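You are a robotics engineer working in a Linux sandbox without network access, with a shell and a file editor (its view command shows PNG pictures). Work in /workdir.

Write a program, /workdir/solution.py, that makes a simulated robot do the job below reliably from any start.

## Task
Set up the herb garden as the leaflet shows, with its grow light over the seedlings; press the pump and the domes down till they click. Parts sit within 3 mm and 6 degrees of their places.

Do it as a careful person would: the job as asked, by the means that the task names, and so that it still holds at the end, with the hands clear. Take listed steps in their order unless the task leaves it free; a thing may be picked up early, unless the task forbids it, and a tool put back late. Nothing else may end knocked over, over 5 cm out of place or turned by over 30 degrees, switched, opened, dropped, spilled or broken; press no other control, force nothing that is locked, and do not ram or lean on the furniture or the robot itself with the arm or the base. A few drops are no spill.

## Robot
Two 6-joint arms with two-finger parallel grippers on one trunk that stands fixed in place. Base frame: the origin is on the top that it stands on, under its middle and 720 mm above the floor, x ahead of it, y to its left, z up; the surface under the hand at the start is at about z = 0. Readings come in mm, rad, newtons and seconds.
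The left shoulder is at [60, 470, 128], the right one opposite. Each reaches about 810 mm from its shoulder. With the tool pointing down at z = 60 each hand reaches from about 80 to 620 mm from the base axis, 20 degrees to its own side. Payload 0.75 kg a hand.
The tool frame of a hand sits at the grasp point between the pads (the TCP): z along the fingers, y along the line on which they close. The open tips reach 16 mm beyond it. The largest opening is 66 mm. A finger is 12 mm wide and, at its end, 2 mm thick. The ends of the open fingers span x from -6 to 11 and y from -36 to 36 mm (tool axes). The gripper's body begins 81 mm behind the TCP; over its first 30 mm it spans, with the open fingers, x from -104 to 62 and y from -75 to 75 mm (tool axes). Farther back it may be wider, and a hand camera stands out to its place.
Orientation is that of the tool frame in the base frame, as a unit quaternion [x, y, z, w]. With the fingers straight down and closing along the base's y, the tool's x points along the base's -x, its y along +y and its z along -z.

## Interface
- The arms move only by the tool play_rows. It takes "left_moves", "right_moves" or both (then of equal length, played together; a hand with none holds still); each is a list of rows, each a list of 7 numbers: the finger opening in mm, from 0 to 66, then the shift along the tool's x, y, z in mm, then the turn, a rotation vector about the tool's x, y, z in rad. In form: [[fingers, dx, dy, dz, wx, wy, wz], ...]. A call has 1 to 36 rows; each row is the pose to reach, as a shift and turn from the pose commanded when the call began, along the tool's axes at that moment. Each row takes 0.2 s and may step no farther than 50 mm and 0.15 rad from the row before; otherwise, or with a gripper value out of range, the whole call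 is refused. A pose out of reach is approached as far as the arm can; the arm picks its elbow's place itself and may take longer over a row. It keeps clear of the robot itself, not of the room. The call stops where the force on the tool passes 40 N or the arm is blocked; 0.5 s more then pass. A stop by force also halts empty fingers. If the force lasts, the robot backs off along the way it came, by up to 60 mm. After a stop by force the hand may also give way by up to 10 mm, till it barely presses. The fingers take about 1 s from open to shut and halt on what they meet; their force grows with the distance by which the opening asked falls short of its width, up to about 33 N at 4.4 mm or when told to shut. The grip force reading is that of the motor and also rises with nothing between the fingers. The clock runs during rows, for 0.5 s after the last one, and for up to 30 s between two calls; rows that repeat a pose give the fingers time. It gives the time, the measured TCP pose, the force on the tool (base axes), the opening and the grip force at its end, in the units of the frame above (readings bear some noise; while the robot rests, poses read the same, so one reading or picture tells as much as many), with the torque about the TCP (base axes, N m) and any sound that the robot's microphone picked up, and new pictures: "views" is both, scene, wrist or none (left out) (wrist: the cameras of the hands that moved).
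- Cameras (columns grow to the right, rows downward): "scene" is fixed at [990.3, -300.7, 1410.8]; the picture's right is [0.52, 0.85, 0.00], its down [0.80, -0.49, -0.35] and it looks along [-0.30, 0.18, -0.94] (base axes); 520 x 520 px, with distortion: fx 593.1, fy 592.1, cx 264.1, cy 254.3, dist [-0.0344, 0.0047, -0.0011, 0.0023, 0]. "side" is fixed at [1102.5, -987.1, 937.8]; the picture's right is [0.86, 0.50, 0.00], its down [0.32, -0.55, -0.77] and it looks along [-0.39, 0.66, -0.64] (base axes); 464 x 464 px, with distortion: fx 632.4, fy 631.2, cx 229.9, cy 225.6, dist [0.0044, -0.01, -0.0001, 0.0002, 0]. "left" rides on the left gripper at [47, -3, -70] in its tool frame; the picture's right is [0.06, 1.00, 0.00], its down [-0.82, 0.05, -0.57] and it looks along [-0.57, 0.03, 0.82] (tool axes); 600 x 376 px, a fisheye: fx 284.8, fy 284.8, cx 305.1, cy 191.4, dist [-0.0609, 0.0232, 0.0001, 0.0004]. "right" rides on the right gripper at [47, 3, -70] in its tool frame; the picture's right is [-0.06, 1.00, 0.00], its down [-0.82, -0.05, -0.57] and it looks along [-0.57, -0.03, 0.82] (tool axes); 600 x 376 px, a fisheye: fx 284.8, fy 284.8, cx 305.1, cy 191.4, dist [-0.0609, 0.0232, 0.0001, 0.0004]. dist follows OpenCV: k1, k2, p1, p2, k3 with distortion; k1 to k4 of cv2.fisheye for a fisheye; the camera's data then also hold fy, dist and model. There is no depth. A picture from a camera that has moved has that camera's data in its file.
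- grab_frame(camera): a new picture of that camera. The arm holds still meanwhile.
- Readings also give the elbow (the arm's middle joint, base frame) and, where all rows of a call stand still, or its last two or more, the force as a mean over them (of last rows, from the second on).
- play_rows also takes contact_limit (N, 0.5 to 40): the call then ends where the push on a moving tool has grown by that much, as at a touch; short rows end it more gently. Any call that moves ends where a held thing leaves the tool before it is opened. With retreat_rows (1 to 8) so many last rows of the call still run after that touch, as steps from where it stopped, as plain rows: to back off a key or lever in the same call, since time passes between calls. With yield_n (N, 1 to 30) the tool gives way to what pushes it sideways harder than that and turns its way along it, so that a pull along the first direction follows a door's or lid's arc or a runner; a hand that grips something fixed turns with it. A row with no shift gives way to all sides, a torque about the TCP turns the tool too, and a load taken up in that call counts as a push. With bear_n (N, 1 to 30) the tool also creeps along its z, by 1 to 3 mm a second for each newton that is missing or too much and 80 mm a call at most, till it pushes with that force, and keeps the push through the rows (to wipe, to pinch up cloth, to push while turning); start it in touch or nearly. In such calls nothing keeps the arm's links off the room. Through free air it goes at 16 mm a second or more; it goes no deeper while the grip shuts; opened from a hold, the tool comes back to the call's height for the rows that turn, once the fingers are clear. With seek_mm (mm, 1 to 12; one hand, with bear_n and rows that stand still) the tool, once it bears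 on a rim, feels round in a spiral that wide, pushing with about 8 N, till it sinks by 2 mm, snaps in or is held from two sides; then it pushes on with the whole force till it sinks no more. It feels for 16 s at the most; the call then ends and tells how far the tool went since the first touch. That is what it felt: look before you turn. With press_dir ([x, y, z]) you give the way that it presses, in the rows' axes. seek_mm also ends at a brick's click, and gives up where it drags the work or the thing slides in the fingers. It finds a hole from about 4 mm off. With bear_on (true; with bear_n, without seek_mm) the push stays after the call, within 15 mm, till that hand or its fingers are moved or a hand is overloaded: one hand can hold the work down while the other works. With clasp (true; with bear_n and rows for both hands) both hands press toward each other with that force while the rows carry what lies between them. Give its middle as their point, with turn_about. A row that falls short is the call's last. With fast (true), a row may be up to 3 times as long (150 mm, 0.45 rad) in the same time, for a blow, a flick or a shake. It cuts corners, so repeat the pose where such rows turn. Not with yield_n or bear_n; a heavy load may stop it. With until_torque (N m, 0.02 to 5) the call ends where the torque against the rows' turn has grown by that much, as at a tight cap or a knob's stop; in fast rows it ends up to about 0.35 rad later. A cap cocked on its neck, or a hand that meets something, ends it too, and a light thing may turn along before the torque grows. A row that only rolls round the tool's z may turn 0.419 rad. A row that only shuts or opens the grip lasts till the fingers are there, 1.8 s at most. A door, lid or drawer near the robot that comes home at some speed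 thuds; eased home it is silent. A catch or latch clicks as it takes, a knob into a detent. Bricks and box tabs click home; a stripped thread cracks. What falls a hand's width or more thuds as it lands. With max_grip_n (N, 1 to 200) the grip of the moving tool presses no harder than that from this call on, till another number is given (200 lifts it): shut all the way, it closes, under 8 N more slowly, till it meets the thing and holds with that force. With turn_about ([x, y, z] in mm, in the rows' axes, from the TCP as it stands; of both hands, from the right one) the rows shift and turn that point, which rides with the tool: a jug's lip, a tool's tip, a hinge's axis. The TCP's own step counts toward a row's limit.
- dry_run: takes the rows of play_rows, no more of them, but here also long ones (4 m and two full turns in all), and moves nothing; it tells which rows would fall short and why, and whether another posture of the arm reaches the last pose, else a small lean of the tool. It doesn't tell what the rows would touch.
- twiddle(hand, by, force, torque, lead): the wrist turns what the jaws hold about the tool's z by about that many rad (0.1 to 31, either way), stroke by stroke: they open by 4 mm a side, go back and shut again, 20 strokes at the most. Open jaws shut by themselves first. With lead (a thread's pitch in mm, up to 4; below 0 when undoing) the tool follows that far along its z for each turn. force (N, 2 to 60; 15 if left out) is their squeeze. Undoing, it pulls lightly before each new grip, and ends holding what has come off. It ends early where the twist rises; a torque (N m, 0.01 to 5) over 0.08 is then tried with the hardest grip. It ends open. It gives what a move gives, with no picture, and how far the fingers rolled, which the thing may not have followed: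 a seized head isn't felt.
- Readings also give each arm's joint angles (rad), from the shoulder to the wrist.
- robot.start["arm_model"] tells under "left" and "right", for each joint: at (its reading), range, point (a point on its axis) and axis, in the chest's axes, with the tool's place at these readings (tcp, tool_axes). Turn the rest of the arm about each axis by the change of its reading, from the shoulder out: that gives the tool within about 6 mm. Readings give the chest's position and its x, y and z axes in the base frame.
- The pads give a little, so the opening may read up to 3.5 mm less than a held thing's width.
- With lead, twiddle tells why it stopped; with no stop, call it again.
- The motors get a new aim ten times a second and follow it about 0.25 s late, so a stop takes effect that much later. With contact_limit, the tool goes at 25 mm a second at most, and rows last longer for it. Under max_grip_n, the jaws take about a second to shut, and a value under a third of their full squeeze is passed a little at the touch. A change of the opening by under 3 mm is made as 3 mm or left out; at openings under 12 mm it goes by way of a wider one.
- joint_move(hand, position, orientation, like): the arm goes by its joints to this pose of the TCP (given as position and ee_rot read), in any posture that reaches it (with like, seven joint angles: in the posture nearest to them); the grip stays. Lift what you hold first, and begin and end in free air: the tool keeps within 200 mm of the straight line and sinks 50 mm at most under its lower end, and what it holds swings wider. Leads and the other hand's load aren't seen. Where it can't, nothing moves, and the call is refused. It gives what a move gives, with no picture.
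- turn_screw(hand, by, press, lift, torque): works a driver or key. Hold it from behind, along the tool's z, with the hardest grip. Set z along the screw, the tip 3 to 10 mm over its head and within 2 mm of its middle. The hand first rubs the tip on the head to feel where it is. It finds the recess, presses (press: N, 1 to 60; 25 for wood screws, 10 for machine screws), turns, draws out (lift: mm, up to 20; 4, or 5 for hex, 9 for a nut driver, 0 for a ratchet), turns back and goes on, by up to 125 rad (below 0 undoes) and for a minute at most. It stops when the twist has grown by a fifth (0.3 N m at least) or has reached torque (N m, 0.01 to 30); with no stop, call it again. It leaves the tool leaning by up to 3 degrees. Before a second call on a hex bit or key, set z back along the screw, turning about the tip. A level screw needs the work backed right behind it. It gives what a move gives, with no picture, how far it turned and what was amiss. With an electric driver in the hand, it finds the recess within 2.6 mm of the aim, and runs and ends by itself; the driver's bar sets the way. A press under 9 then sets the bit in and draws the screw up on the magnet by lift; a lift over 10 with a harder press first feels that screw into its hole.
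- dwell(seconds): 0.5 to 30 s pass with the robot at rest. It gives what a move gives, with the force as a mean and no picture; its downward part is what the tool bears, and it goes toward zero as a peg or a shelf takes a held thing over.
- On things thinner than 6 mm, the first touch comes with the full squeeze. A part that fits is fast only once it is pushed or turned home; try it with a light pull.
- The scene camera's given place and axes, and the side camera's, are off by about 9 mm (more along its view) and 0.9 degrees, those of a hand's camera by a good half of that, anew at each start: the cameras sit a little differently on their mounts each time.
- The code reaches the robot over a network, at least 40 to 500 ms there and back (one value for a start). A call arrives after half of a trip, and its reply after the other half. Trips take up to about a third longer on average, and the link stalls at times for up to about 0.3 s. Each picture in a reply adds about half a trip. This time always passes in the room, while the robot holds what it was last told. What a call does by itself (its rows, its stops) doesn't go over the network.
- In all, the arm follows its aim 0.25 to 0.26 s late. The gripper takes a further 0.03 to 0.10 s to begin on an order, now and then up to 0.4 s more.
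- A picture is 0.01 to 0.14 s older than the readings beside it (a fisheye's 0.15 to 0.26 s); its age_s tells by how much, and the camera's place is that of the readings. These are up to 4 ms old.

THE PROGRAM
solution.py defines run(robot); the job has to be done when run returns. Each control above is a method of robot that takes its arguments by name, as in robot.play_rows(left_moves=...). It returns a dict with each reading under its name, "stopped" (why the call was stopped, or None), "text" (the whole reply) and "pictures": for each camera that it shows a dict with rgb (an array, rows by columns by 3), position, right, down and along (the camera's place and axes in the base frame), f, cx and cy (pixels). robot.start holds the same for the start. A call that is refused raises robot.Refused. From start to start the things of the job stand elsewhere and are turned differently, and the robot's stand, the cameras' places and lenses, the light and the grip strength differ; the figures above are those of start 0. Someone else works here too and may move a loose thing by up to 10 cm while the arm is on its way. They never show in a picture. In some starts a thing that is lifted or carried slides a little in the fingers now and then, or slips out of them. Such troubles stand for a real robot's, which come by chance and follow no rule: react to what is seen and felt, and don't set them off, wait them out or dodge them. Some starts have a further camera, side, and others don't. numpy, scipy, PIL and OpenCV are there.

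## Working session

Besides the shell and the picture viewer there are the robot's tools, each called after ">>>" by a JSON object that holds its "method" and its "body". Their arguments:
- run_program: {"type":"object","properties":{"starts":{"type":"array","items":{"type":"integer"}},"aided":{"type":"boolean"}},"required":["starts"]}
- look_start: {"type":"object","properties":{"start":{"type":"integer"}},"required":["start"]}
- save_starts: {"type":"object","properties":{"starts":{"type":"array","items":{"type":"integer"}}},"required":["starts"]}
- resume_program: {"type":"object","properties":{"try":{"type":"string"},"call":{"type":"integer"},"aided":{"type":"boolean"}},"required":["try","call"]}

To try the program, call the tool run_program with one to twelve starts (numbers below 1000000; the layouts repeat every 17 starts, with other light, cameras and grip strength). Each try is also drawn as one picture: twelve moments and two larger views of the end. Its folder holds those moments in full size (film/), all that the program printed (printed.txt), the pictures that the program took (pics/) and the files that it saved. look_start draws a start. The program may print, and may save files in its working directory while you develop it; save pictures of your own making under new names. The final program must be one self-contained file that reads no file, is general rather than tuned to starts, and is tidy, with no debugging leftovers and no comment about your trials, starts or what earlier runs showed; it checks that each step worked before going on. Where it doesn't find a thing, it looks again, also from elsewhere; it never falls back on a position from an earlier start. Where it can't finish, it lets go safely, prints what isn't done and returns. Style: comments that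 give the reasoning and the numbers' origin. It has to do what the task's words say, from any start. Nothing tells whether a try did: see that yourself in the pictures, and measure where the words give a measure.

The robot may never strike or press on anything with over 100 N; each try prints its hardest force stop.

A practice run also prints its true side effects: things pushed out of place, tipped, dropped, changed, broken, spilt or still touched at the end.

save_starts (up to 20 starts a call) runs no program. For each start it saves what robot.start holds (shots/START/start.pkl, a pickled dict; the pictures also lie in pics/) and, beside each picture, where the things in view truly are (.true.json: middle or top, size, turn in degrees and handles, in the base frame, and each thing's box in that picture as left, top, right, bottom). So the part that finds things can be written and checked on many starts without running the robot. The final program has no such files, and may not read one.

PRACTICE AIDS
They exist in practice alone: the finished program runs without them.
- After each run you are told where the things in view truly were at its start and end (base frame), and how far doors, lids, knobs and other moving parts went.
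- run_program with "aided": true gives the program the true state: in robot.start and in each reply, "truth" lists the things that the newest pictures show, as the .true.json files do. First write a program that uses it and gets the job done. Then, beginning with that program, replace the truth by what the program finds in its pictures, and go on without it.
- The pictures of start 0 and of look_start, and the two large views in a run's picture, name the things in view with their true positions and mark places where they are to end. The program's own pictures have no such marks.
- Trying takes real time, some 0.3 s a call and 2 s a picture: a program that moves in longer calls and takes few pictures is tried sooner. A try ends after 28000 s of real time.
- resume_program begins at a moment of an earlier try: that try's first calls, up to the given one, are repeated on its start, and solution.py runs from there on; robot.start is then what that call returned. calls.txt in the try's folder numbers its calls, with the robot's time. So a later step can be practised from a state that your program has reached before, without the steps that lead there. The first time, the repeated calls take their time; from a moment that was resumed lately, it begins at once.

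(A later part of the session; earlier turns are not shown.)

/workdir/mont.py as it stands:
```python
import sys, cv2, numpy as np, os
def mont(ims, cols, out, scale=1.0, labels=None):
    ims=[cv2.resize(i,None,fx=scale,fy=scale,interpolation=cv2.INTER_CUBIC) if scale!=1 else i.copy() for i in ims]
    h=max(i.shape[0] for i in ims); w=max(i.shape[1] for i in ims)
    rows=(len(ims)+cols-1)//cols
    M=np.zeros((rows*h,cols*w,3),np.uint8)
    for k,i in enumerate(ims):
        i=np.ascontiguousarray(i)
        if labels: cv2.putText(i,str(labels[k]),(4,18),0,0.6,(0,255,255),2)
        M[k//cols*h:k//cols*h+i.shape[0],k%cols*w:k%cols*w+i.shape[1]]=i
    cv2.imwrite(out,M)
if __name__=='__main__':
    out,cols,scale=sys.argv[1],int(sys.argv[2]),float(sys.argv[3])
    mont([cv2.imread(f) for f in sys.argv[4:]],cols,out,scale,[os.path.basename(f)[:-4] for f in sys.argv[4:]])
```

```bash
cd /workdir && cat src/70*
```

```text
# ---------------------------------------------------------------- planning

MARGIN = 12.0       # free space round a travelling arm, which cuts corners by some millimetres
BOARD = 8.0         # the boards on which the parts are laid out are this thick
FOREARM_GIRTH = np.linspace(45, 33, 9)  # radii from the elbow to the wrist
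SWEEP = np.array([650, 650, 500, 280, 280, 130])       # how far from each joint's axis the arm reaches
CONTACT = np.array([2.5, 0, 10])        # the middle of the pads' ends, in the tool's frame


def strain(q):
    """How awkward postures are: infinite near a joint's limit, a stretched elbow or a straight wrist."""
    bend = q[..., 2] - CRANK
    fine = ((q > JOINT_LOW + 0.12) & (q < JOINT_HIGH - 0.12)).all(-1) & (bend > 0.25) & (q[..., 4] > 0.25) & (np.abs(q[..., 3]) < 2.3)
    return np.where(fine, ramp(bend, 0.6, 0.25) + 0.6 * ramp(q[..., 4], 0.6, 0.25)
                    + 0.15 * np.abs(q[..., 3]) + 0.3 * ramp(np.abs(q[..., 5]), 2, 3), np.inf)


def raised(side, q, height):
    """The posture with the hand so much higher: straight up, or else swung up at the shoulder."""
    tool = forward(side, q)
    straight = joints_for(side, shifted(tool, height * Z))
    if strain(straight) < 1.2 and np.abs(straight - q).max() < 1:
        return straight
    return q - [0, height / norm((tool[:3, 3] - SHOULDER[side])[:2]), 0, 0, 0, 0]


class Bench:
    """The table with what stands on it, and the two arms."""

    def __init__(self, robot):
        self.robot = robot
        self.arms = {side: Arm(robot, side) for side in SIDES}
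        self.things = []
        self.table = 0.0
        self.random = np.random.default_rng(0)

    def other(self, arm):
        return self.arms["left" if arm.side == "right" else "right"]

    def gaps(self, side, postures, opening, obstacles, load=None, floor=None):
        """For each posture, the least free space round the arm and its load (a thing and its pose in the hand)."""
        chains = [chain(side, q) for q in postures]
        tools = np.array([tool for tool, _, _ in chains])
        skin = hand_shape(round(opening)).skin
        spare = np.where(skin[:, 2] < -60, 2.0, 0)       # the gripper's body is known less well than its fingers
        if load:
            skin, spare = np.vstack([skin, apply(load[1], load[0].shape.skin)]), np.r_[spare, np.zeros(len(load[0].shape.skin))]
        skin = skin @ tools[:, :3, :3].transpose(0, 2, 1) + tools[:, None, :3, 3]
        forearms = np.array([np.linspace(points[2], points[4], 9) for _, points, _ in chains])
        gaps = np.minimum((skin[..., 2] - spare).min(1) - (self.table + BOARD if floor is None else floor), 25)
        for points, thickness, cap in ((skin, spare, 27), (forearms, FOREARM_GIRTH, 70)):
            low, high = points.min(1) - cap, points.max(1) + cap
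            for thing in obstacles:
                corners = thing.corners
                near = ((low < corners.max(0)) & (high > corners.min(0))).all(1)
                if near.any():
                    gaps[near] = np.minimum(gaps[near], (thing.distance(points[near], cap) - thickness).min(1))
        if load and load[0].kind in BALANCE:
            in_hand = np.array([local(tool @ load[1], forearm) for tool, forearm in zip(tools, forearms)])
            gaps = np.minimum(gaps, (load[0].shape.distance(in_hand) - FOREARM_GIRTH).min(1))
        return gaps

    def arm_gaps(self, arm, postures):
        obstacles = [thing for thing in self.things if thing is not arm.held] + self.other(arm).pieces()
        return self.gaps(arm.side, postures, arm.opening, obstacles, arm.held and (arm.held, arm.in_hand))

    def route(self, arm, goal):
        """A free path to a posture, or None. Low and plain ways come first, so that what slips does not fall far."""
        side, start, known = arm.side, arm.q, {}
        ends = list(zip((start, goal), self.arm_gaps(arm, [start, goal])))

        def rows(way):
            path = []
            for a, b in itertools.pairwise(way):
                key = a.tobytes() + b.tobytes()
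                if key not in known:
                    known[key] = self.stretch(arm, a, b, ends)
                if known[key] is None:
                    return None
                path += known[key]
            return path

        for a, b in sorted(itertools.product((0, 30, 60, 100, 150, 210), repeat=2), key=lambda pair: sum(pair) + 0.3 * max(pair)):
            path = rows([start, raised(side, start, a), raised(side, goal, b), goal])
            if path is not None:
                return path
        # Else a tree of random steps grows from either end, till the two see each other.
        trees = [[[start]], [[goal]]]
        for step in range(500):
            tree, other = trees[step % 2], trees[1 - step % 2]
            way = tree[int(len(tree) * self.random.random() ** 0.5)]
            if self.random.random() < 4 / (step / 10 + 5):
                tool = forward(side, way[-1])
                new = joints_for(side, shifted(tool, self.random.uniform(0, 90) * Z - self.random.uniform(0, 120) * tool[:3, 2]))
            else:
                new = way[-1] + self.random.random() * (0.5 * (other[-1][-1] - way[-1]) + self.random.normal(0, [0.3, 0.3, 0.4, 0.6, 0.5, 0.8]))
            if np.isinf(strain(new)) or rows([way[-1], new]) is None:
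                continue
            tree.append(way + [new])
            nearest = min(other, key=lambda branch: np.abs(branch[-1] - new) @ SWEEP)
            if rows([new, nearest[-1]]) is not None:
                way = (tree[-1] + nearest[::-1])[::-1 if step % 2 else 1]
                for i in range(len(way) - 2, 0, -1):
                    if rows([way[i - 1], way[i + 1]]) is not None:
                        del way[i]
                return rows(way)
        return None

    def stretch(self, arm, a, b, ends):
        """The rows from one posture to another, shorter where space is tight; None if they aren't free."""
        sweep = np.abs(b - a) @ SWEEP * (1.5 if arm.held and arm.held.kind in BALANCE else 1)
        if sweep < 0.5:
            return []
        shares = np.linspace(0, 1, int(sweep / 30) + 3)
        postures = a + np.outer(shares, b - a)
        tools = np.array([forward(arm.side, q) for q in postures])
        places = tools[:, :3, 3]
        # Near its ends a path need be no freer than they are.
        wanted = np.min([np.minimum(gap - 2 + 0.05 * norm(places - forward(arm.side, q)[:3, 3]), MARGIN) for q, gap in ends], 0)
        gaps = np.zeros(len(postures))
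        for chunk in (np.s_[2::4], np.s_[0::4], np.s_[1::2]):       # most ways fail at the first few postures
            gaps[chunk] = self.arm_gaps(arm, postures[chunk])
            if (gaps[chunk] < wanted[chunk]).any():
                return None
        turns = norm(np.diff(tools[:, :3, :3], axis=0).reshape(-1, 9)) / np.sqrt(2)
        rows = np.maximum(norm(np.diff(places, axis=0)) / np.clip(1.6 * gaps[1:], 12, 38), turns / 0.125)
        rows = np.r_[0, np.cumsum(rows)]
        return [a + share * (b - a) for share in np.interp(np.linspace(0, rows[-1], int(rows[-1]) + 2)[1:], rows, shares)] + [b]

    def vantages(self, arm, subject, points, distance, earlier, steep):
        """Postures, best first, from which the camera sees a subject's points, and not as in the earlier views."""
        target = points.mean(0)
        toward = target - SHOULDER[arm.side]
        angles = self.random.uniform([-1.4, -0.4, -np.pi], [1.4, 1.5, np.pi], (700, 3)) + [np.arctan2(toward[1], toward[0]), 0, 0]
        tools = np.tile(np.eye(4), (len(angles), 1, 1))
        tools[:, :3, :3] = Rotation.from_euler("ZYZ", angles * [1, -1, 1] + [0, np.pi, 0]).as_matrix()
        sights = tools[:, :3, :3] @ arm.camera[:3, :3] @ unit([0, -0.3, 1])     # the fingers fill the picture's lower half
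        stretch = 1 + 0.6 * self.random.random(len(angles)) ** 2
        eyes = target - sights * distance * stretch[:, None]
        tools[:, :3, 3] = eyes - tools[:, :3, :3] @ arm.camera[:3, 3]
        postures = joints_for(arm.side, tools)
        costs = 0.3 * strain(postures) + 0.25 * np.abs(postures - arm.q).max(1) + 1.5 * stretch + (angle_between(sights, -Z) - steep) ** 2
        for view in earlier:
            costs += 2 * ramp(angle_between(sights, target - view.place), 1.1, 0)
        blinds = [thing for thing in self.things + self.other(arm).pieces() if thing not in (subject, arm.held) and thing.kind != "unknown"]
        order = np.argsort(costs)[:min(200, np.isfinite(costs).sum())]
        costs = [costs[i] + 3 * hidden(eyes[i], points, blinds + [Thing(arm.held.kind, tools[i] @ arm.in_hand)] if arm.held else blinds).mean()
                 for i in order]
        for i in order[np.argsort(costs)]:
            if self.arm_gaps(arm, postures[i:i + 1])[0] > MARGIN + 2:
                yield postures[i]


def opening_for(width):
    return min(OPEN, width + 16)


@functools.cache
def grasps_of(kind):
    """Every tool pose (in the part's frame) in which the hand can close on the part, with width and cost."""
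    shape, found = SHAPES[kind], []
    leans = np.arange(0, 140, 7.5) if kind in ROUND else np.arange(-180, 180, 15 if kind == "light" else 7.5)
    for (site, closing, width, depth, cost), lean, flip in itertools.product(GRIPS[kind], leans * DEG, (1, -1)):
        along = turn(closing * lean) @ (X if closing[2] else -Z)
        axes = np.c_[np.cross(flip * closing, along), flip * closing, along]
        grasp = pose(site - axes @ [CONTACT[0], 0, 16 - depth], axes)
        shut, wide = hand_shape(round(width + 1)).skin, hand_shape(round(opening_for(width))).skin
        gaps = [shape.distance(apply(grasp, shut)) + np.where(shut[:, 2] < -60, -5, 1),
                shape.distance(apply(grasp, wide)) - 1, shape.distance(apply(grasp, wide - 20 * Z)) - 1]
        if min(map(np.min, gaps)) > 0:
            found.append((grasp, width, cost + (0 if kind == "light" else 0.5 * lean ** 2)))
    return tuple(map(np.array, zip(*found)))


def twins_of(kind):
    """The turns about a part's upright axis that leave it the same."""
    count = 24 if kind in ROUND else 2 if kind == "pump" else 1
    return np.array([pose(axes=rot_z(2 * np.pi * k / count)) for k in range(count)])


def lift_for(kind, grasp, width):
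    """How far above its place a part has to be let go, for the fingers' sake."""
    if kind not in GUARD:
        return 0.0
    return max(0.0, GUARD[kind] + 3 - apply(grasp, hand_shape(round(width), False).corners)[:, 2].min())


BACK = 35.0         # a hand comes at a part from this far back, and leaves the same way
BACKED = pose(-BACK * Z)
LIFT = 25.0
PLAY = 9.0          # by so much the fingers open in the garden, where there is little room


class Station:
    """A pose of a part, and what it costs to hold it there with each arm, grasp and twin (an entry). The
    costs begin as those of the postures; the room round the hand is checked only for those that get chosen."""

    def __init__(self, bench, part, frame, grasps, final=False):
        self.bench, self.part, self.pose, self.final = bench, part, frame, final
        self.grasps, self.widths, self.own_costs = grasps
        self.rise = CLEAR[part.kind] if final else LIFT
        self.tools = frame @ twins_of(part.kind)[None] @ self.grasps[:, None]
        lifts = np.array([lift_for(part.kind, *pair) if final else 0 for pair in zip(self.grasps, self.widths)])[:, None]
        up = self.tools + pose(self.rise * Z) - np.eye(4)
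        self.tools[..., 2, 3] += lifts
        self.floor = min(apply(frame, part.shape.corners)[:, 2].min() + 1, bench.table + BOARD)
        # In the garden the hand leaves upward, unless the light's bar is in the way.
        away = up if final and part.kind != "light" else self.tools @ BACKED
        self.postures = np.array([joints_for(side, np.array([self.tools, away, up])) for side in SIDES])
        self.costs = strain(self.postures).max(1) + self.own_costs[:, None] + (lifts / 22) ** 2
        self.costs[np.abs(self.postures - self.postures[:, :1]).max((1, 4)) > 0.9] = np.inf
        self.costs += 0.3 * (1 + self.tools[..., 2, 2]) + turning_load(part.kind, frame, self.tools)
        if final and part.kind not in BALANCE:      # the hand's camera should look toward the part's foot
            cameras = self.grasps @ bench.arms["right"].mount
            self.costs += 0.8 * ramp(angle_between(cameras[:, :3, 2], -cameras[:, :3, 3]), 0.4, 0.7)[:, None]
        self.costs[:, self.tools[..., 2, 3] - 50 * self.tools[..., 2, 2] < self.floor + 20] = np.inf
        self.checked = np.zeros(self.costs.shape, bool)

    def check(self, entry, least=1.0):
        """Add what the lack of room costs."""
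        side, grasp, twin = entry
        self.checked[entry] = True
        obstacles = [thing for thing in self.bench.things if thing is not self.part]
        tool, width, gap = self.tools[grasp, twin], self.widths[grasp], np.inf
        openings = (min(OPEN, width + PLAY) if self.final else opening_for(width), width)
        for end, opening in zip(self.postures[side, 1:, grasp, twin], openings):
            if gap > least:
                path = joints_for(SIDES[side], np.array([tool, *line(tool, forward(SIDES[side], end), 24)]))
                gap = min(gap, self.bench.gaps(SIDES[side], path, opening, obstacles, floor=self.floor).min())
        self.costs[entry] += 1.2 * ramp(gap, 9, 1) if gap > least else np.inf

    def best(self, side, grasp):
        return side, grasp, int(self.costs[side, grasp].argmin())

    def choose(self, side):
        """The best entry for an arm and the first grasp, or None. What was planned with may have come out
        a little differently, so the room may be less than a plan asks for."""
        for _ in range(self.costs.shape[2] + 1):
            entry = self.best(SIDES.index(side), 0)
            if np.isinf(self.costs[entry]):
                break
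            if self.checked[entry]:
                return entry
            self.check(entry, least=-2.0)
        return None


def turning_load(kind, frame, tools):
    """The cost of a long part's weight, which turns it most easily round the line on which the fingers close."""
    if kind not in BALANCE:
        return 0.0
    torque = np.cross(apply(frame, BALANCE[kind]) - (tools[..., :3, 3] + tools[..., :3, :3] @ CONTACT), Z)
    return (np.sum(torque * tools[..., :3, 1], -1) / 60) ** 2 + (norm(torque) / 120) ** 2


LEG = 2.0       # the cost of setting a part down and taking it anew


def cheapest(start, spots, end):
    """The cheapest checked chain of at most three legs: a list of (station, entry, station, entry), and its cost."""
    stations = [start, *spots, end]
    least = np.array([station.costs.min(2).ravel() for station in stations])
    legs = (least[:, None] + least[None]).min(2) + LEG
    for _ in range(2500):
        np.fill_diagonal(legs, 0)
        totals = legs[0, :-1, None] + legs[:-1, :-1] + legs[None, :-1, -1]
        if np.isinf(totals.min()):
            break
        stops = list(dict.fromkeys([0, *np.unravel_index(totals.argmin(), totals.shape), len(stations) - 1]))
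        chain_, unchecked = [], []
        for i, j in itertools.pairwise(stops):
            side, grasp = np.unravel_index((least[i] + least[j]).argmin(), start.costs.shape[:2])
            chain_.append((stations[i], stations[i].best(side, grasp), stations[j], stations[j].best(side, grasp)))
            unchecked += [k_entry for k_entry in ((i, chain_[-1][1]), (j, chain_[-1][3])) if not stations[k_entry[0]].checked[k_entry[1]]]
        if not unchecked:
            return chain_, totals.min()
        # The first and the last station are common to all chains, so what they rule out is ruled out for good.
        k, entry = min(unchecked, key=lambda pair: 0 < pair[0] < len(stations) - 1)
        stations[k].check(entry)
        least[k] = stations[k].costs.min(2).ravel()
        legs[k] = legs[:, k] = (least[k] + least).min(1) + LEG
    return None, np.inf


def spots_for(bench, part, tank, grasps, anywhere):
    """Stations at which a part can be set down. The table is bare along the tank's two sides; anywhere
    else a board's edge may lie under the part, which only flat parts don't mind."""
    obstacles = [thing for thing in bench.things if thing is not part]
    places = apply(tank.pose, [(x, sign * y, 0) for x in (-65, 0, 65) for sign in (1, -1) for y in (105, 130, 155)])
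    if anywhere:
        ends = [thing.centre[1] for thing in bench.things if thing.kind in LEVEL] + [-330, 330]
        places = np.vstack([places, bench.random.uniform([300, min(ends), bench.table], [610, max(ends), bench.table], (150, 3))])
    bare = np.arange(len(places)) < 18
    room = np.min([thing.distance(places + 25 * Z, 90) for thing in obstacles], 0) - 0.05 * np.abs(places[:, 0] - 350) + 40 * bare
    chosen = []
    for i in np.argsort(-room):
        if places[i, 0] < 630 and all(norm(places[i] - places[j]) > (50 if bare[i] else 80) for j in chosen):
            chosen.append(i)
    spots = []
    for i, rest in itertools.product(chosen[:12 if anywhere else 4], RESTS[part.kind][:3 if part.kind == "pump" else 2]):
        upright = abs(rest[2, 2]) > 0.99
        for yaw in [0] if upright and part.kind in ROUND else np.arange(8) * np.pi / (8 if upright and part.kind == "pump" else 4):
            frame = resting(part.kind, rot_z(yaw) @ rest, places[i])
            skin = apply(frame, part.shape.skin)
            if skin[:, 0].max() < 670 and min(thing.distance(skin, 20).min() for thing in obstacles) > MARGIN:
                spots.append(Station(bench, part, frame, grasps))
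                spots[-1].costs += 0.3 * (not upright) + (not bare[i]) * (2 if upright and part.kind in ROUND else 0.5)
    return spots


def plan_for(bench, part, tank, start, end):
    """The first leg of the cheapest way from the start to the end, or None."""
    grasps = start.grasps, start.widths, start.own_costs
    legs, cost = cheapest(start, [], end)
    for anywhere, enough in ((False, 2 * LEG + 1.5), (True, 12)):
        if cost > enough and (part.kind != "light" or anywhere):
            legs, cost = min((legs, cost), cheapest(start, spots_for(bench, part, tank, grasps, anywhere), end), key=lambda plan: plan[1])
    return legs, cost


def hand_over_for(bench, part, start, end):
    """For a part too long to be turned on the table: the cheapest pose in the air at which one hand can
    pass it to the other. Gives the entries at the start and at the end, that pose and the cost."""
    usable = []
    for station in (start, end):
        order = np.array(np.unravel_index(np.argsort(station.costs, None), station.costs.shape)).T
        for entry in order[:min(260, np.isfinite(station.costs).sum())]:
            if not station.checked[tuple(entry)]:
                station.check(tuple(entry))
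        usable.append([entry for entry in map(tuple, order) if station.checked[entry] and np.isfinite(station.costs[entry])][:60])
    if not all(usable):
        return None
    frames = np.tile(np.eye(4), (900, 1, 1))
    frames[:, :3, :3] = Rotation.random(len(frames), rng=bench.random).as_matrix()
    frames[:, :3, 3] = bench.random.uniform([330, -120, 250], [520, 120, 380], (len(frames), 3)) - frames[:, :3, :3] @ part.middle
    costs, postures = [], []
    for station, entries in zip((start, end), usable):
        tools = np.array([frames @ station.grasps[grasp] for _, grasp, _ in entries])
        postures.append(np.array([joints_for(SIDES[entry[0]], np.array([tool, tool @ BACKED]))
                                  for entry, tool in zip(entries, tools)]))
        load = np.array([turning_load(part.kind, frame, tools[:, k]) for k, frame in enumerate(frames)]).T
        travel = np.abs(postures[-1][:, 0] - np.array([station.postures[side, 0, grasp, twin] for side, grasp, twin in entries])[:, None]).sum(-1)
        costs.append(strain(postures[-1]).max(1) + load + 0.06 * np.nan_to_num(travel) + np.array([station.costs[entry] for entry in entries])[:, None])
    pairs = []
    for (i, giver), (j, taker) in itertools.product(*map(enumerate, usable)):
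        if giver[0] != taker[0] and norm(start.grasps[giver[1], :3, 3] - end.grasps[taker[1], :3, 3]) > 55:
            pairs += [(costs[0][i, k] + costs[1][j, k], i, j, k) for k in np.argsort(costs[0][i] + costs[1][j])[:2]]
    obstacles = [thing for thing in bench.things if thing is not part]
    for cost, i, j, k in sorted(pair for pair in pairs if np.isfinite(pair[0]))[:400]:
        giver, taker = usable[0][i], usable[1][j]
        giving = arm_pieces(SIDES[giver[0]], postures[0][i, 0, k], opening_for(start.widths[giver[1]]))
        if (bench.gaps(SIDES[taker[0]], postures[1][j, :, k], opening_for(end.widths[taker[1]]), obstacles + giving).min() > 20
                and bench.gaps(SIDES[giver[0]], postures[0][i, :, k], OPEN, obstacles, (part, inverse(start.grasps[giver[1]]))).min() > 20):
            return giver, taker, frames[k], cost + 2 * LEG
    return None
```

```bash
cd /workdir && cat src/80*; cat e5.py dev.py
```

```text
# ------------------------------------------------------- looking at the table

STOCK = {"tank": 1, "leaflet": 1, "deck": 1, "light": 1, "pot": 3, "pump": 1, "float": 1, "dome": 3, "seedling": 3}
TABLE_LOW, TABLE_HIGH = np.array([150, -660]), np.array([720, 660])     # as far as the arms could work
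COARSE, FINE = (8, 6, 4, 3, 2, 1.5, 1.2), (4, 3, 2, 1.5, 1.2)           # how far the rounds of a fit seek

# Postures of the right arm for the first look round; the left arm mirrors them. They turn every joint
# widely, for the calibration, and keep the hand 170 mm up, over all that lies on the table. Each gives
# waist angle, reach and height of the hand, heading of its lean off the waist, lean and roll.
ROUND_TRIP = [(0, 380, 240, 0, 10, 0), (-5, 520, 200, 0, 25, 0), (-8, 470, 270, 0, 25, 120), (-12, 330, 270, 0, 5, 165),
              (12, 430, 300, 0, 20, 150), (25, 560, 230, 35, 35, 60), (30, 590, 260, 0, 45, 160), (48, 500, 280, 0, 30, 130),
              (45, 600, 260, 0, 55, 0), (35, 430, 220, -40, 15, -50), (42, 520, 210, 0, 10, -100), (20, 500, 190, -55, 30, -150),
              (45, 380, 260, 0, 5, -150), (28, 330, 330, 0, 45, 0), (8, 450, 260, 50, 40, 100), (20, 360, 200, 0, -10, 150),
              (15, 300, 270, 0, -10, 0)]


def round_trip_posture(side, waist, reach, height, heading, lean, roll):
    waist, heading, roll = np.array([waist, heading, roll]) * (DEG if side == "right" else -DEG)
    place = SHOULDER[side] * [1, 1, 0] + [reach * np.cos(waist), reach * np.sin(waist), height]
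    return joints_for(side, pose(place, hand_axes(waist + heading, lean * DEG, roll - heading)))


def right_edge(views, height):
    """The y of the table's right end: the line on which the pictures agree that wood and floor meet."""
    xs, ys = np.r_[170:320:10, 600:680:10], np.arange(-700, -440, 2.0)
    points = np.stack([*np.meshgrid(xs, ys, indexing="ij"), np.full((len(xs), len(ys)), height)], -1)
    steps, counts = np.zeros((len(ys) - 4, 3)), np.full(len(ys) - 4, 20.0)
    for view in views:
        pixels = view.project(points)
        seen = in_picture(view, points) & (sample(free_pixels(view), pixels) > 0) & (norm(points - view.place) < 600)
        tint = sample(tints(view), pixels)
        seen = seen[:, 4:] & seen[:, :-4]
        steps += (np.clip((tint[:, 4:] - tint[:, :-4]) * [1, 1, 0.3], -0.1, 0.1) * seen[..., None]).sum(0)
        counts += seen.sum(0)
    return ys[2 + (norm(steps) / counts).argmax()]


def block(kind, low, high):
    """A space to keep out of."""
    return Thing(kind, np.eye(4), Shape().box(low, high, pitch=500))


def some_points(thing):
    return apply(thing.pose, thing.shape.skin[::len(thing.shape.skin) // 24 + 1])


def verdict(thing):
    """Whether the last fit found the thing, in the newest picture too; None if the pictures show too little of
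    its place. Glass has a faint outline."""
    if thing.shown < 15:
        return None
    return bool(min(thing.support, thing.supports[-1] + 0.1) > (0.33 if thing.kind == "dome" else 0.42))


class Watcher(Bench):
    """Moves the arms through free air, and keeps what is known of the table true."""

    def __init__(self, robot):
        super().__init__(robot)
        self.garden = []        # the tank and the parts that are in it

    @property
    def tank(self):
        return self.garden[0]

    @property
    def scenery(self):
        """What stands still and can be seen."""
        return [thing for thing in self.things if thing.kind in STOCK and not self.holder(thing)]

    def holder(self, part):
        return next((arm for arm in self.arms.values() if arm.held is part), None)

    @contextlib.contextmanager
    def keeping_off(self, blocks):
        self.things += blocks
        try:
            yield
        finally:
            self.things = [thing for thing in self.things if thing not in blocks]

    def go(self, arm, goal):
        if np.isnan(goal).any():
            raise Trouble(f"a place is out of the {arm.side} arm's reach")
        path = self.route(arm, goal)
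        if path is None and not self.other(arm).held:
            self.park(self.other(arm))
            path = self.route(arm, goal)
        if path is None:
            raise Trouble(f"no free way for the {arm.side} arm")
        if path:
            arm.follow(path)

    def park(self, arm):
        """Take an arm out of the other one's way."""
        goal = round_trip_posture(arm.side, 5, 330, 270, 0, 10, np.clip(arm.q[5] / DEG, -120, 120) * (1 if arm.side == "right" else -1))
        if np.abs(goal - arm.q)[:5].max() > 0.05:
            path = self.route(arm, goal)
            if path is None:
                raise Trouble(f"the {arm.side} arm can't get clear")
            arm.follow(path)

    def look(self, arm):
        view = View(arm.side, self.robot.grab_frame(camera=arm.side)["pictures"][arm.side])
        view.q = arm.reading
        view.cover = [Thing("fingers", arm.tool, hand_shape(round(arm.opening), False)), *self.other(arm).pieces()]
        view.cover += [Thing(thing.kind, thing.pose, original=thing) for thing in self.things if self.holder(thing)]
        arm.locate(view)
        return view

    def take_stand(self, arm, subject, points, distance, earlier, steep):
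        """Go where the camera sees a subject's points from a new side, further off if need be; tells whether there was a way."""
        for stretch in (1, 1.5):
            for goal in itertools.islice(self.vantages(arm, subject, points, distance * stretch, earlier, steep), 3):
                path = self.route(arm, goal)
                if path:
                    arm.follow(path)
                    return True
        return False

    def study(self, arm, subject, points, distance, count, earlier=(), steep=0.6):
        """The earlier views and so many more of a subject's points, as far as there is a way."""
        views = list(earlier)
        for _ in range(count):
            if self.take_stand(arm, subject, points, distance, views, steep):
                views.append(self.look(arm))
        return views

    def look_round(self, shuffle):
        """Pictures of the whole table from the free hands; with shuffle, from other places than before."""
        views = []
        for arm in self.arms.values():
            if arm.held:
                continue
            for stop in ROUND_TRIP:
                stop = stop + shuffle * self.random.uniform([-6, -40, 0, -15, -12, -25], [6, 40, 30, 15, 8, 25])
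                goal = round_trip_posture(arm.side, *stop)
                path = np.isfinite(strain(goal)) and self.arm_gaps(arm, [goal])[0] > MARGIN and self.route(arm, goal)
                if path:
                    arm.follow(path)
                    views.append(self.look(arm))
            self.park(arm)
        return views

    def calibrate(self, views):
        mounts = {side: arm.mount for side, arm in self.arms.items()}
        errors, unsure = adjust(views, [features(view, free_pixels(view)) for view in views], mounts)
        for side, arm in self.arms.items():
            own = [view for view in views if view.name == side]
            arm.errors, arm.cast = errors[side], colour_cast(own)
            for view in own:
                arm.locate(view)
                view.cache.clear()
        return unsure

    def survey(self):
        """Calibrate the arms and find everything on the table."""
        # Until then the arms keep over a slab as high as the parts, and off the places where leaflet and chair can be.
        self.things = [block("unknown", *corners) for corners in (
            ((150, -700, 0), (720, 700, 125)), ((0, -350, 0), (190, 350, 270)), ((270, -1000, 0), (365, -490, 165)))]
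        for arm in self.arms.values():
            self.park(arm)
        views = []
        for attempt in range(3):
            views = views[-34:] + self.look_round(shuffle=attempt > 0)
            self.calibrate(views)
            volume, found = Volume(views, TABLE_LOW, TABLE_HIGH, BOARD / 2), []
            for kind, count in STOCK.items():
                for _ in range(count):
                    thing = search(kind, volume, found)
                    if thing:
                        found.append(thing)
                        volume.take_out(thing)
            missing = [kind for kind, count in STOCK.items() if sum(thing.kind == kind for thing in found) < count]
            if not missing:
                break
        else:
            raise Trouble("can't find: " + ", ".join(missing))
        self.garden, self.table = found[:1], found[0].pose[2, 3]
        # The back of a chair stands against the table's right end.
        edge = min(right_edge(views, self.table), min(thing.corners[:, 1].min() for thing in found))
        self.things = found + [block("chair", (275, -1100, -50), (362, edge + 8, 165))]

    def refit(self, thing, views, reaches=COARSE):
        """Fit a thing to new pictures, the tank with all that is in it. If they don't bear it out, nothing changes."""
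        group = self.garden if thing is self.tank else [thing]
        before = [member.pose for member in group]
        tilt = {"tank": 0.3, "deck": 2, "light": 2}.get(thing.kind, 6)
        lean = np.cross(thing.pose[:3, 2], Z)
        if thing.kind in ROUND and thing.pose[2, 2] > np.cos(5 * DEG):       # what nearly stands upright most likely does
            thing.pose, tilt = pose(thing.centre) @ pose(axes=turn(lean)) @ pose(-thing.centre) @ thing.pose, 1.5
        fit([Freedom(group, pose(thing.centre), [tilt, tilt, 5, 4, 4, 3])], views, self.scenery, reaches)
        if verdict(thing):
            return True
        for member, frame in zip(group, before):
            member.pose = frame
        return False

    def inspect(self, arm, thing):
        """Measure a thing with the camera of the arm that is to work on it, since the two arms disagree by some
        millimetres. Whatever has gone from its place, there or close by, is sought. Gives the views."""
        views = self.study(arm, thing, some_points(thing), 110 + 0.6 * thing.radius, 2)
        if not self.refit(thing, views):
            views = self.study(arm, thing, some_points(thing), 150 + 0.6 * thing.radius, 1, views)
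            if not self.refit(thing, views):
                self.find_again(thing)
                raise Trouble(f"the {thing.kind} was not where it had been")
        for other in self.scenery:
            if other is not thing and other.kind in LEVEL and other not in self.garden and norm(other.centre - thing.centre) < 160 + other.radius:
                shown = presence(other, views, self.scenery)
                if shown is not None and shown < 0.25:
                    self.find_again(other)
        return views

    def find_again(self, thing):
        """Seek a thing that was moved or has fallen: round its last place, then further off, then all over the table."""
        group = self.garden if thing is self.tank else [thing]
        place, views = np.r_[thing.centre[:2], self.table + 20], []
        self.things = [other for other in self.things if other not in group]
        # Meanwhile the arms keep out of where it may be: 100 mm round, as far as another worker would move it.
        half = (thing.high - thing.low).max() / 2 + 100
        top = self.table + 25 + (max(member.corners[:, 2].max() for member in group) if thing is self.tank else min(thing.high[2], 105))
        try:
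            with self.keeping_off([block("unknown", place - [half, half, 20], np.r_[place[:2] + half, top])]):
                for reach in (half + 30, half + 200, 1000):
                    if reach < 1000:
                        arm = min(self.arms.values(), key=lambda arm: norm(SHOULDER[arm.side] - place) + 300 * bool(arm.held))
                        if not self.other(arm).held:
                            self.park(self.other(arm))
                        ring = place + 0.4 * reach * np.array([X, Y, -X, -Y, 0 * X])
                        views = self.study(arm, thing, ring, 190 + 0.3 * reach, 4, views, steep=0.4)
                    else:
                        views += self.look_round(shuffle=True)
                    for base in (BOARD / 2, RIM)[:1 + (len(self.garden) > 3 and thing is not self.tank)]:
                        volume = Volume(views, np.maximum(place[:2] - reach, TABLE_LOW), np.minimum(place[:2] + reach, TABLE_HIGH), self.table + base)
                        for other in self.scenery:
                            volume.take_out(other)
                        found = search(thing.kind, volume, self.scenery)
                        if found:
                            move = found.pose @ inverse(thing.pose)
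                            for member in group:
                                member.pose = move @ member.pose
                            return
        finally:
            self.things += group
        raise Lost(f"can't find the {thing.kind} again")
import copy, json, re
STATE=dict(calls=0,n=0,depth=0,t=0.0)
RESUME=None   # path of a checkpoint
STOP_AFTER=99
TRIES=6
LENIENT=('pot','seedling','dome','light')
class Spy:
    def __init__(s,robot): s.r=robot; s.start=robot.start; s.Refused=robot.Refused; s.truth={}
    def _done(s,rep):
        STATE['calls']+=1; STATE['t']=rep.get('time_s',STATE['t'])
        if rep.get('truth'): s.truth=rep['truth']
        return rep
    def grab_frame(s,**k): return s._done(s.r.grab_frame(**k))
    def play_rows(s,**k):
        rep=s._done(s.r.play_rows(**k))
        extra=[l for l in rep['text'].split('\n') if not re.match(r'(time_s|left_|right_|chest|(left|right) joints allow)',l) and l.strip()]
        if extra or rep['stopped']: L('  REPLY',rep['stopped'],extra)
        return rep
def L(*a): log('%4d %4.0f'%(STATE['calls'],STATE['t']),' '*STATE['depth']+' '.join(map(str,a)))
def brief(a):
    if isinstance(a,Arm): return a.side[0].upper()
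    if isinstance(a,Thing): return '%s%s'%(a.kind,a.centre.round(1))
    if isinstance(a,np.ndarray): return str(a[:3,3].round(1)) if a.shape==(4,4) else str(a.round(1)) if a.size<7 else '..'
    if isinstance(a,View): return 'v%d'%a.n
    if isinstance(a,(list,tuple)): return '['+' '.join(map(brief,a))+']'
    if isinstance(a,(float,np.floating)): return '%.2f'%a
    return str(a) if isinstance(a,(int,str,bool,np.bool_,Exception,type(None))) else '?'
def traced(cls,name,after=None,enter=True):
    f=getattr(cls,name)
    def g(self,*a,**k):
        if enter: L(name,*map(brief,a))
        STATE['depth']+=1
        try: r=f(self,*a,**k)
        except Exception as e: L('!!',name,repr(e)); raise
        finally: STATE['depth']-=1
        if after: L('='+name,after(self,r,*a))
        return r
    setattr(cls,name,g)
def light_view(v):
    d={k:x for k,x in v.__dict__.items() if k not in('cache','rgb','cover')}
    d['cover']=[(c.kind,c.pose,getattr(c.shape,'key',None),id(c.original)) for c in v.cover]
    return d
_hs=hand_shape
def hand_shape(o,whole=True):
    s=_hs(o,whole); s.key=(o,whole); return s
_fit=fit
def fit(freedoms,views,scenery,reaches,slack=0.7):
    things=list({t:0 for f in freedoms for t in f.things}); before={t:t.pose for t in things+scenery}
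    r=_fit(freedoms,views,scenery,reaches,slack)
    if STATE.get('quiet'): return r
    STATE['n']+=1
    with open('fits.pkl','ab') as f:
        pickle.dump(dict(n=STATE['n'],calls=STATE['calls'],views=[light_view(v) for v in views],things={id(t):(t.kind,p,t.pose) for t,p in before.items()},scenery=[id(t) for t in scenery],
            freedoms=[([id(t) for t in fr.things],fr.pivot,fr.spread) for fr in freedoms],reaches=reaches,slack=slack,cams=r,truth=STATE['spy'].truth),f)
    heads=list({fr.things[0]:0 for fr in freedoms})
    L('fit#%d'%STATE['n'],[v.n for v in views],' | '.join('%s %.2f%s d%s r%s'%(t.kind,t.support,np.round(t.supports,1),(t.centre-apply(before[t],t.middle)).round(1),(twist_to(before[t],t.pose)[:3]/DEG).round(1)) for t in heads))
    return r
_search=search
def search(kind,volume,scenery):
    STATE['quiet']=True
    try: t=_search(kind,volume,scenery)
    finally: STATE['quiet']=False
    L('search',kind,t and '%s %.2f up %.2f'%(t.centre.round(),t.support,t.pose[2,2])); return t
_look=Watcher.look
def look(self,arm):
    v=_look(self,arm); v.n=STATE['calls']; os.makedirs('v',exist_ok=True); cv2.imwrite('v/%d.png'%v.n,v.rgb[...,::-1]); return v
Watcher.look=look
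def off(G,part,seat):
    F=inverse(G.tank.pose@seat)@part.pose
    return 'off %s tilt %s'%(F[:3,3].round(1),(turn_of(F[:3,:3])/DEG).round(1))
def tru(G,kind):
    T=[t for t in (STATE['spy'].truth if STATE.get('spy') else []) if isinstance(t,dict)]
    tank=[t for t in T if 'tank' in t['name']]
    if not tank: return ''
    F=pose(np.r_[tank[0]['centre'][:2],0],rot_z(np.arctan2(G.tank.pose[1,0],G.tank.pose[0,0])))@pose(13.8*X)
    key={'seedling':'basil','light':'grow light'}.get(kind,kind)
    return 'TRUE '+' '.join('%s z%s t%s'%(local(F,t['centre'])[:2].round(),t['foot_top_z'],t['tilt']) for t in T if key in t['name'] and (np.abs(local(F,t['centre'])[:2])<[150,60]).all())
for n in 'survey find_again lift set_down hand_over insert recover'.split(): traced(Gardener,n)
traced(Gardener,'grip',lambda G,r,arm,part,g,w:'opening %.1f lean %.0f camup %.1f at %s'%(arm.opening,angle_between(arm.tool[:3,2],-Z)/DEG,arm.tool[2,0],apply(g,CONTACT).round()),False)
traced(Gardener,'plan',lambda G,r,*a:brief(r),False)
traced(Gardener,'watch',lambda G,r,*a:r,False)
traced(Gardener,'sight',lambda G,r,arm,seat,*w:off(G,arm.held,seat)+' w %.1f slip %s'%(arm.opening,(arm.tool[:3,:3]@(arm.in_hand-arm.gripped)[:3,3]).round(1)),False)
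traced(Gardener,'enter',None)
traced(Gardener,'press_home',lambda G,r,arm,seat,*a:'%s h %.1f'%(r,G.height(arm,seat)),False)
traced(Gardener,'sits',lambda G,r,part:'%s %s %s'%(r,off(G,part,G.seats[part]),tru(G,part.kind)),False)
_straight=Arm.straight
def straight(A,goal,step=12,free=True):
    _straight(A,goal,step,free)
    if step==4: L('tap',(A.tool[:3,3]-goal[:3,3]).round(1))
Arm.straight=straight
traced(Arm,'lower',lambda A,r,goal,st:'%s %s'%(r,(A.tool[:3,3]-goal[:3,3]).round(1)),False)
traced(Arm,'push',lambda A,r,q,p,f:'%s %s F%s'%(f[2],(A.tool[:3,3]).round(1),A.reply[A.side+'_ft_force']),False)
_install=Gardener.install
def install(self,kind,seat):
    k=STATE['step']=STATE.get('step',0)+1
    if k<STATE.get('skip',0): return
    if k>STOP_AFTER: raise Trouble('dev stop')
    r=self.robot; self.robot=None; keep=[(a,a.reply) for a in self.arms.values()]
    for a in self.arms.values(): a.robot=None; a.reply={}
    with open('cp%d.pkl'%k,'wb') as f: Pk(f).dump(dict(G={n:x for n,x in self.__dict__.items() if n!='survey'},calls=STATE['calls'],step=k))
    self.robot=r
    for a,rep in keep: a.robot=r; a.reply=rep
    L('######## step',k,kind,'cpu %.0f'%time.process_time()); _install(self,kind,seat)
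Gardener.install=install
_sits=Gardener.sits
Gardener.sits=lambda G,part:_sits(G,part) or (part.kind in LENIENT and norm(part.centre-apply(G.tank.pose@G.seats[part],part.middle))<9)
class Pk(pickle.Pickler):
    def reducer_override(s,o): return (eval,(o.__name__,)) if isinstance(o,type) and o.__name__ in('Thing','Shape','Arm','View') else NotImplemented
def run(robot):
    tm=watchdog(3300); spy=STATE['spy']=Spy(robot)
    try:
        if RESUME:
            C=pickle.load(open(RESUME,'rb')); G=Gardener.__new__(Gardener); G.__dict__.update(C['G']); G.robot=spy
            for t in G.things:
                if t.kind in SHAPES: t.shape=SHAPES[t.kind]
            for a in G.arms.values(): a.robot=spy
            STATE.update(calls=C['calls'],skip=C['step']); G.survey=lambda:None
        else: G=Gardener(spy)
        G.work(); print('DONE')
    except Exception as e:
        log(traceback.format_exc()); print('END',repr(e)[:100])
    L('cpu',time.process_time())
    tm.cancel()
# ---- development harness
import os, pickle, sys, threading, time, traceback
np.set_printoptions(linewidth=200, suppress=True, precision=2)
cv2.setNumThreads(1)
LOG = None
def log(*a):
    print(*a, file=LOG, flush=True)
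def watchdog(sec):
    global LOG
    LOG = open('log.txt', 'w')
    tm = threading.Timer(sec, lambda: (log('WATCHDOG'), os._exit(3))); tm.daemon = True; tm.start()
    return tm
def pack(view):
    d = {k: v for k, v in view.__dict__.items() if k not in ('cache', 'rgb')}
    d['png'] = cv2.imencode('.png', view.rgb)[1]
    return d
def unpack(d):
    v = View.__new__(View); v.__dict__.update({k: x for k, x in d.items() if k != 'png'}); v.rgb = cv2.imdecode(d['png'], 1); v.cache = {}
    return v
```

```bash
cd /workdir && cat rp.py dv.py | head -90; ls runs/011_start5 | head -30; grep -n "search\|leant" runs/011_start5/log.txt | head -30; cat runs/011_start5/calls.txt | sed -n 255,270p | cut -c1-200
```

```text
"""replay helpers for fits.pkl"""
from dv import *
def fits(run):
    out={}
    with open(f'/workdir/runs/{run}/fits.pkl','rb') as f:
        while True:
            try: d=pickle.load(f); out[d['n']]=d; d['run']=run
            except (EOFError,pickle.UnpicklingError): break
    return out
def scene(d,after=True):
    TH={i:Thing(k,b if after else a) for i,(k,a,b) in d['things'].items()}
    V=[]
    for vd in d['views']:
        v=View.__new__(View); v.__dict__.update({k:x for k,x in vd.items() if k!='cover'}); v.cache={}
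        v.rgb=cv2.imread(f"/workdir/runs/{d['run']}/v/{v.n}.png")[...,::-1].copy()
        v.cover=[Thing(k,p,hand_shape(*key) if key else LINK if k=='link' else None,TH.get(i)) for k,p,key,i in vd['cover']]
        V.append(v)
    S=[TH[i] for i in d['scenery']]
    FR=[]
    for ids,piv,sp in d['freedoms']:
        f=Freedom([TH[i] for i in ids],piv,[1]*6); f.spread=sp; FR.append(f)
    return V,S,FR
def show(d,after=True,scale=1.5,cams=True,box=None):
    V,S,FR=scene(d,after); ims=[]
    for v,c in zip(V,d['cams']):
        if after and cams: v.pose=c
        im=cv2.resize(bgr(v),None,fx=scale,fy=scale,interpolation=cv2.INTER_CUBIC)
        for t in {t for f in FR for t in f.things}:
            p,_,_,al=contour(t.shape,t.pose,v,screens(t,v,S))
            for u,a in zip((v.project(p)+.5)*scale-.5,al): cv2.circle(im,tuple(np.round(u*16).astype(int)),14,(255,0,255) if a else (0,0,255),-1,cv2.LINE_AA,4)
        if box: im=im[int(box[1]*scale):int(box[3]*scale),int(box[0]*scale):int(box[2]*scale)].copy()
        cv2.putText(im,'#%d v%d'%(d['n'],v.n),(4,16),0,.5,(0,255,255)); ims.append(im)
    return ims
from core import *
exec(open('/workdir/dev.py').read())
from mont import mont
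def load(run):
    D=pickle.load(open(f'/workdir/runs/{run}/data.pkl','rb')); D['views']=[unpack(d) for d in D['shots']]; return D
def bgr(v): return np.ascontiguousarray(v.rgb[...,::-1])
def plane(v,F,x0,x1,y0,y1,res,grid=10,label=True):
    """picture warped onto the xy plane of frame F; x right, y up"""
    xs=np.arange(x0,x1,1/res); ys=np.arange(y1,y0,-1/res); G=np.stack([*np.meshgrid(xs,ys),np.zeros((len(ys),len(xs)))],-1)
    p=v.project(apply(F,G)).astype(np.float32); im=cv2.remap(bgr(v),p[...,0],p[...,1],cv2.INTER_CUBIC)
    if grid:
        o=im.copy()
        for x in np.arange(np.ceil(x0/grid)*grid,x1,grid):
            u=int(round((x-x0)*res)); o[:,min(u,o.shape[1]-1)]=(255,255,0)
            if label: cv2.putText(im,'%g'%x,(u+1,im.shape[0]-3),0,.35,(0,255,255)); cv2.putText(o,'%g'%x,(u+1,im.shape[0]-3),0,.35,(0,255,255))
        for y in np.arange(np.ceil(y0/grid)*grid,y1,grid):
            u=int(round((y1-y)*res)); o[min(u,o.shape[0]-1)]=(255,255,0)
            if label: cv2.putText(im,'%g'%y,(1,u-2),0,.35,(0,255,255)); cv2.putText(o,'%g'%y,(1,u-2),0,.35,(0,255,255))
        im=cv2.addWeighted(im,.7,o,.3,0)
    return im
def zoom(v,P,size=45,out=380,up=Z,gamma=1):
    """virtual pinhole view centred on P"""
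    a=unit(v.place-P); r=unit(np.cross(up,a)); im=plane(v,pose(P,np.array([r,np.cross(a,r),a]).T),-size,size,-size,size,out/2/size,0)
    return (255*(im/255.)**gamma).astype(np.uint8)
def T(D,name): return [t for t in D['truth'] if name in t['name']]
def relocate(D,E):
    for v in D['views']:
        v.cover=[]; v.cast=np.array([-.05,0])
        if v.name in SIDES:
            v.tool=forward(v.name,v.q+E[v.name][:6]); v.pose=v.tool@twisted(D['mounts'][v.name],E[v.name][6:])
            v.cover=[Thing('hand',v.tool,hand_shape(round(v.opening),False))]
def load9(run):
    D=load(run); V=D['views']
    for v in V:
        v.tool=forward(v.name,v.q+D['errors'][v.name][:6]); v.pose=v.tool@twisted(D['mounts'][v.name],D['errors'][v.name][6:])
        v.cover=[Thing('hand',v.tool,hand_shape(round(v.opening),False))]
    for s in SIDES:
        c=colour_cast([v for v in V if v.name==s])
        for v in V:
            if v.name==s: v.cast=c
    return D,V
def overlay(v,things,scenery=None,scale=1,im=None):
    im=bgr(v).copy() if im is None else im
    if scale!=1: im=cv2.resize(im,None,fx=scale,fy=scale,interpolation=cv2.INTER_CUBIC)
    for t in things:
        p,_,_,al=contour(t.shape,t.pose,v,[o for o in (scenery or things) if o is not t]+v.cover)
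        for u,a in zip((v.project(p)+.5)*scale-.5,al): cv2.circle(im,tuple(np.round(u*16).astype(int)),12 if scale>1 else 8,(255,0,255) if a else (0,0,255),-1,cv2.LINE_AA,4)
    return im
calls.txt
cp1.pkl
cp2.pkl
cp3.pkl
film
film.png
fits.pkl
log.txt
pics
printed.txt
solution.py
v
2:  72  174  search tank [483.  82.  46.] 0.81 up 1.00
3:  72  174  search leaflet [217.  24. 138.] 0.92 up 1.00
4:  72  174  search deck [ 409. -241.   28.] 0.93 up 1.00
5:  72  174  search light [460. 416.  19.] 0.83 up 0.00
6:  72  174  search pot [ 564. -439.   25.] 0.85 up 0.23
7:  72  174  search pot [ 520. -245.   36.] 0.84 up 1.00
8:  72  174  search pot [653. -66.  26.] 0.81 up 0.23
9:  72  174  search pump [ 614. -272.   24.] 0.91 up 1.00
10:  72  174  search float [ 594. -197.   62.] 0.89 up 1.00
11:  72  174  search dome [462. 368.  40.] 0.63 up 1.00
12:  72  174  search dome [475. 517.  40.] 0.56 up 1.00
13:  72  174  search dome [423. 447.  40.] 0.53 up 1.00
14:  72  174  search seedling [618. 525.  48.] 0.93 up 1.00
15:  72  174  search seedling [631. 275.  43.] 0.96 up 1.00
16:  72  174  search seedling [657. 412.  25.] 0.92 up 0.16
121: 259  536     REPLY None ['the right forearm leant on something, up to 4 N']
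125: 268  550    REPLY None ['the right forearm leant on something, up to 4 N']
255 531.4 s play_rows
256 533.0 s play_rows
257 533.3 s grab_frame
258 533.8 s grab_frame
259 535.8 s play_rows
260 537.2 s play_rows
261 538.5 s play_rows
262 539.9 s play_rows
263 541.9 s play_rows
264 543.5 s play_rows
265 544.7 s play_rows
266 545.9 s play_rows
267 547.3 s play_rows
268 549.5 s play_rows
269 552.6 s play_rows
270 555.5 s play_rows
```

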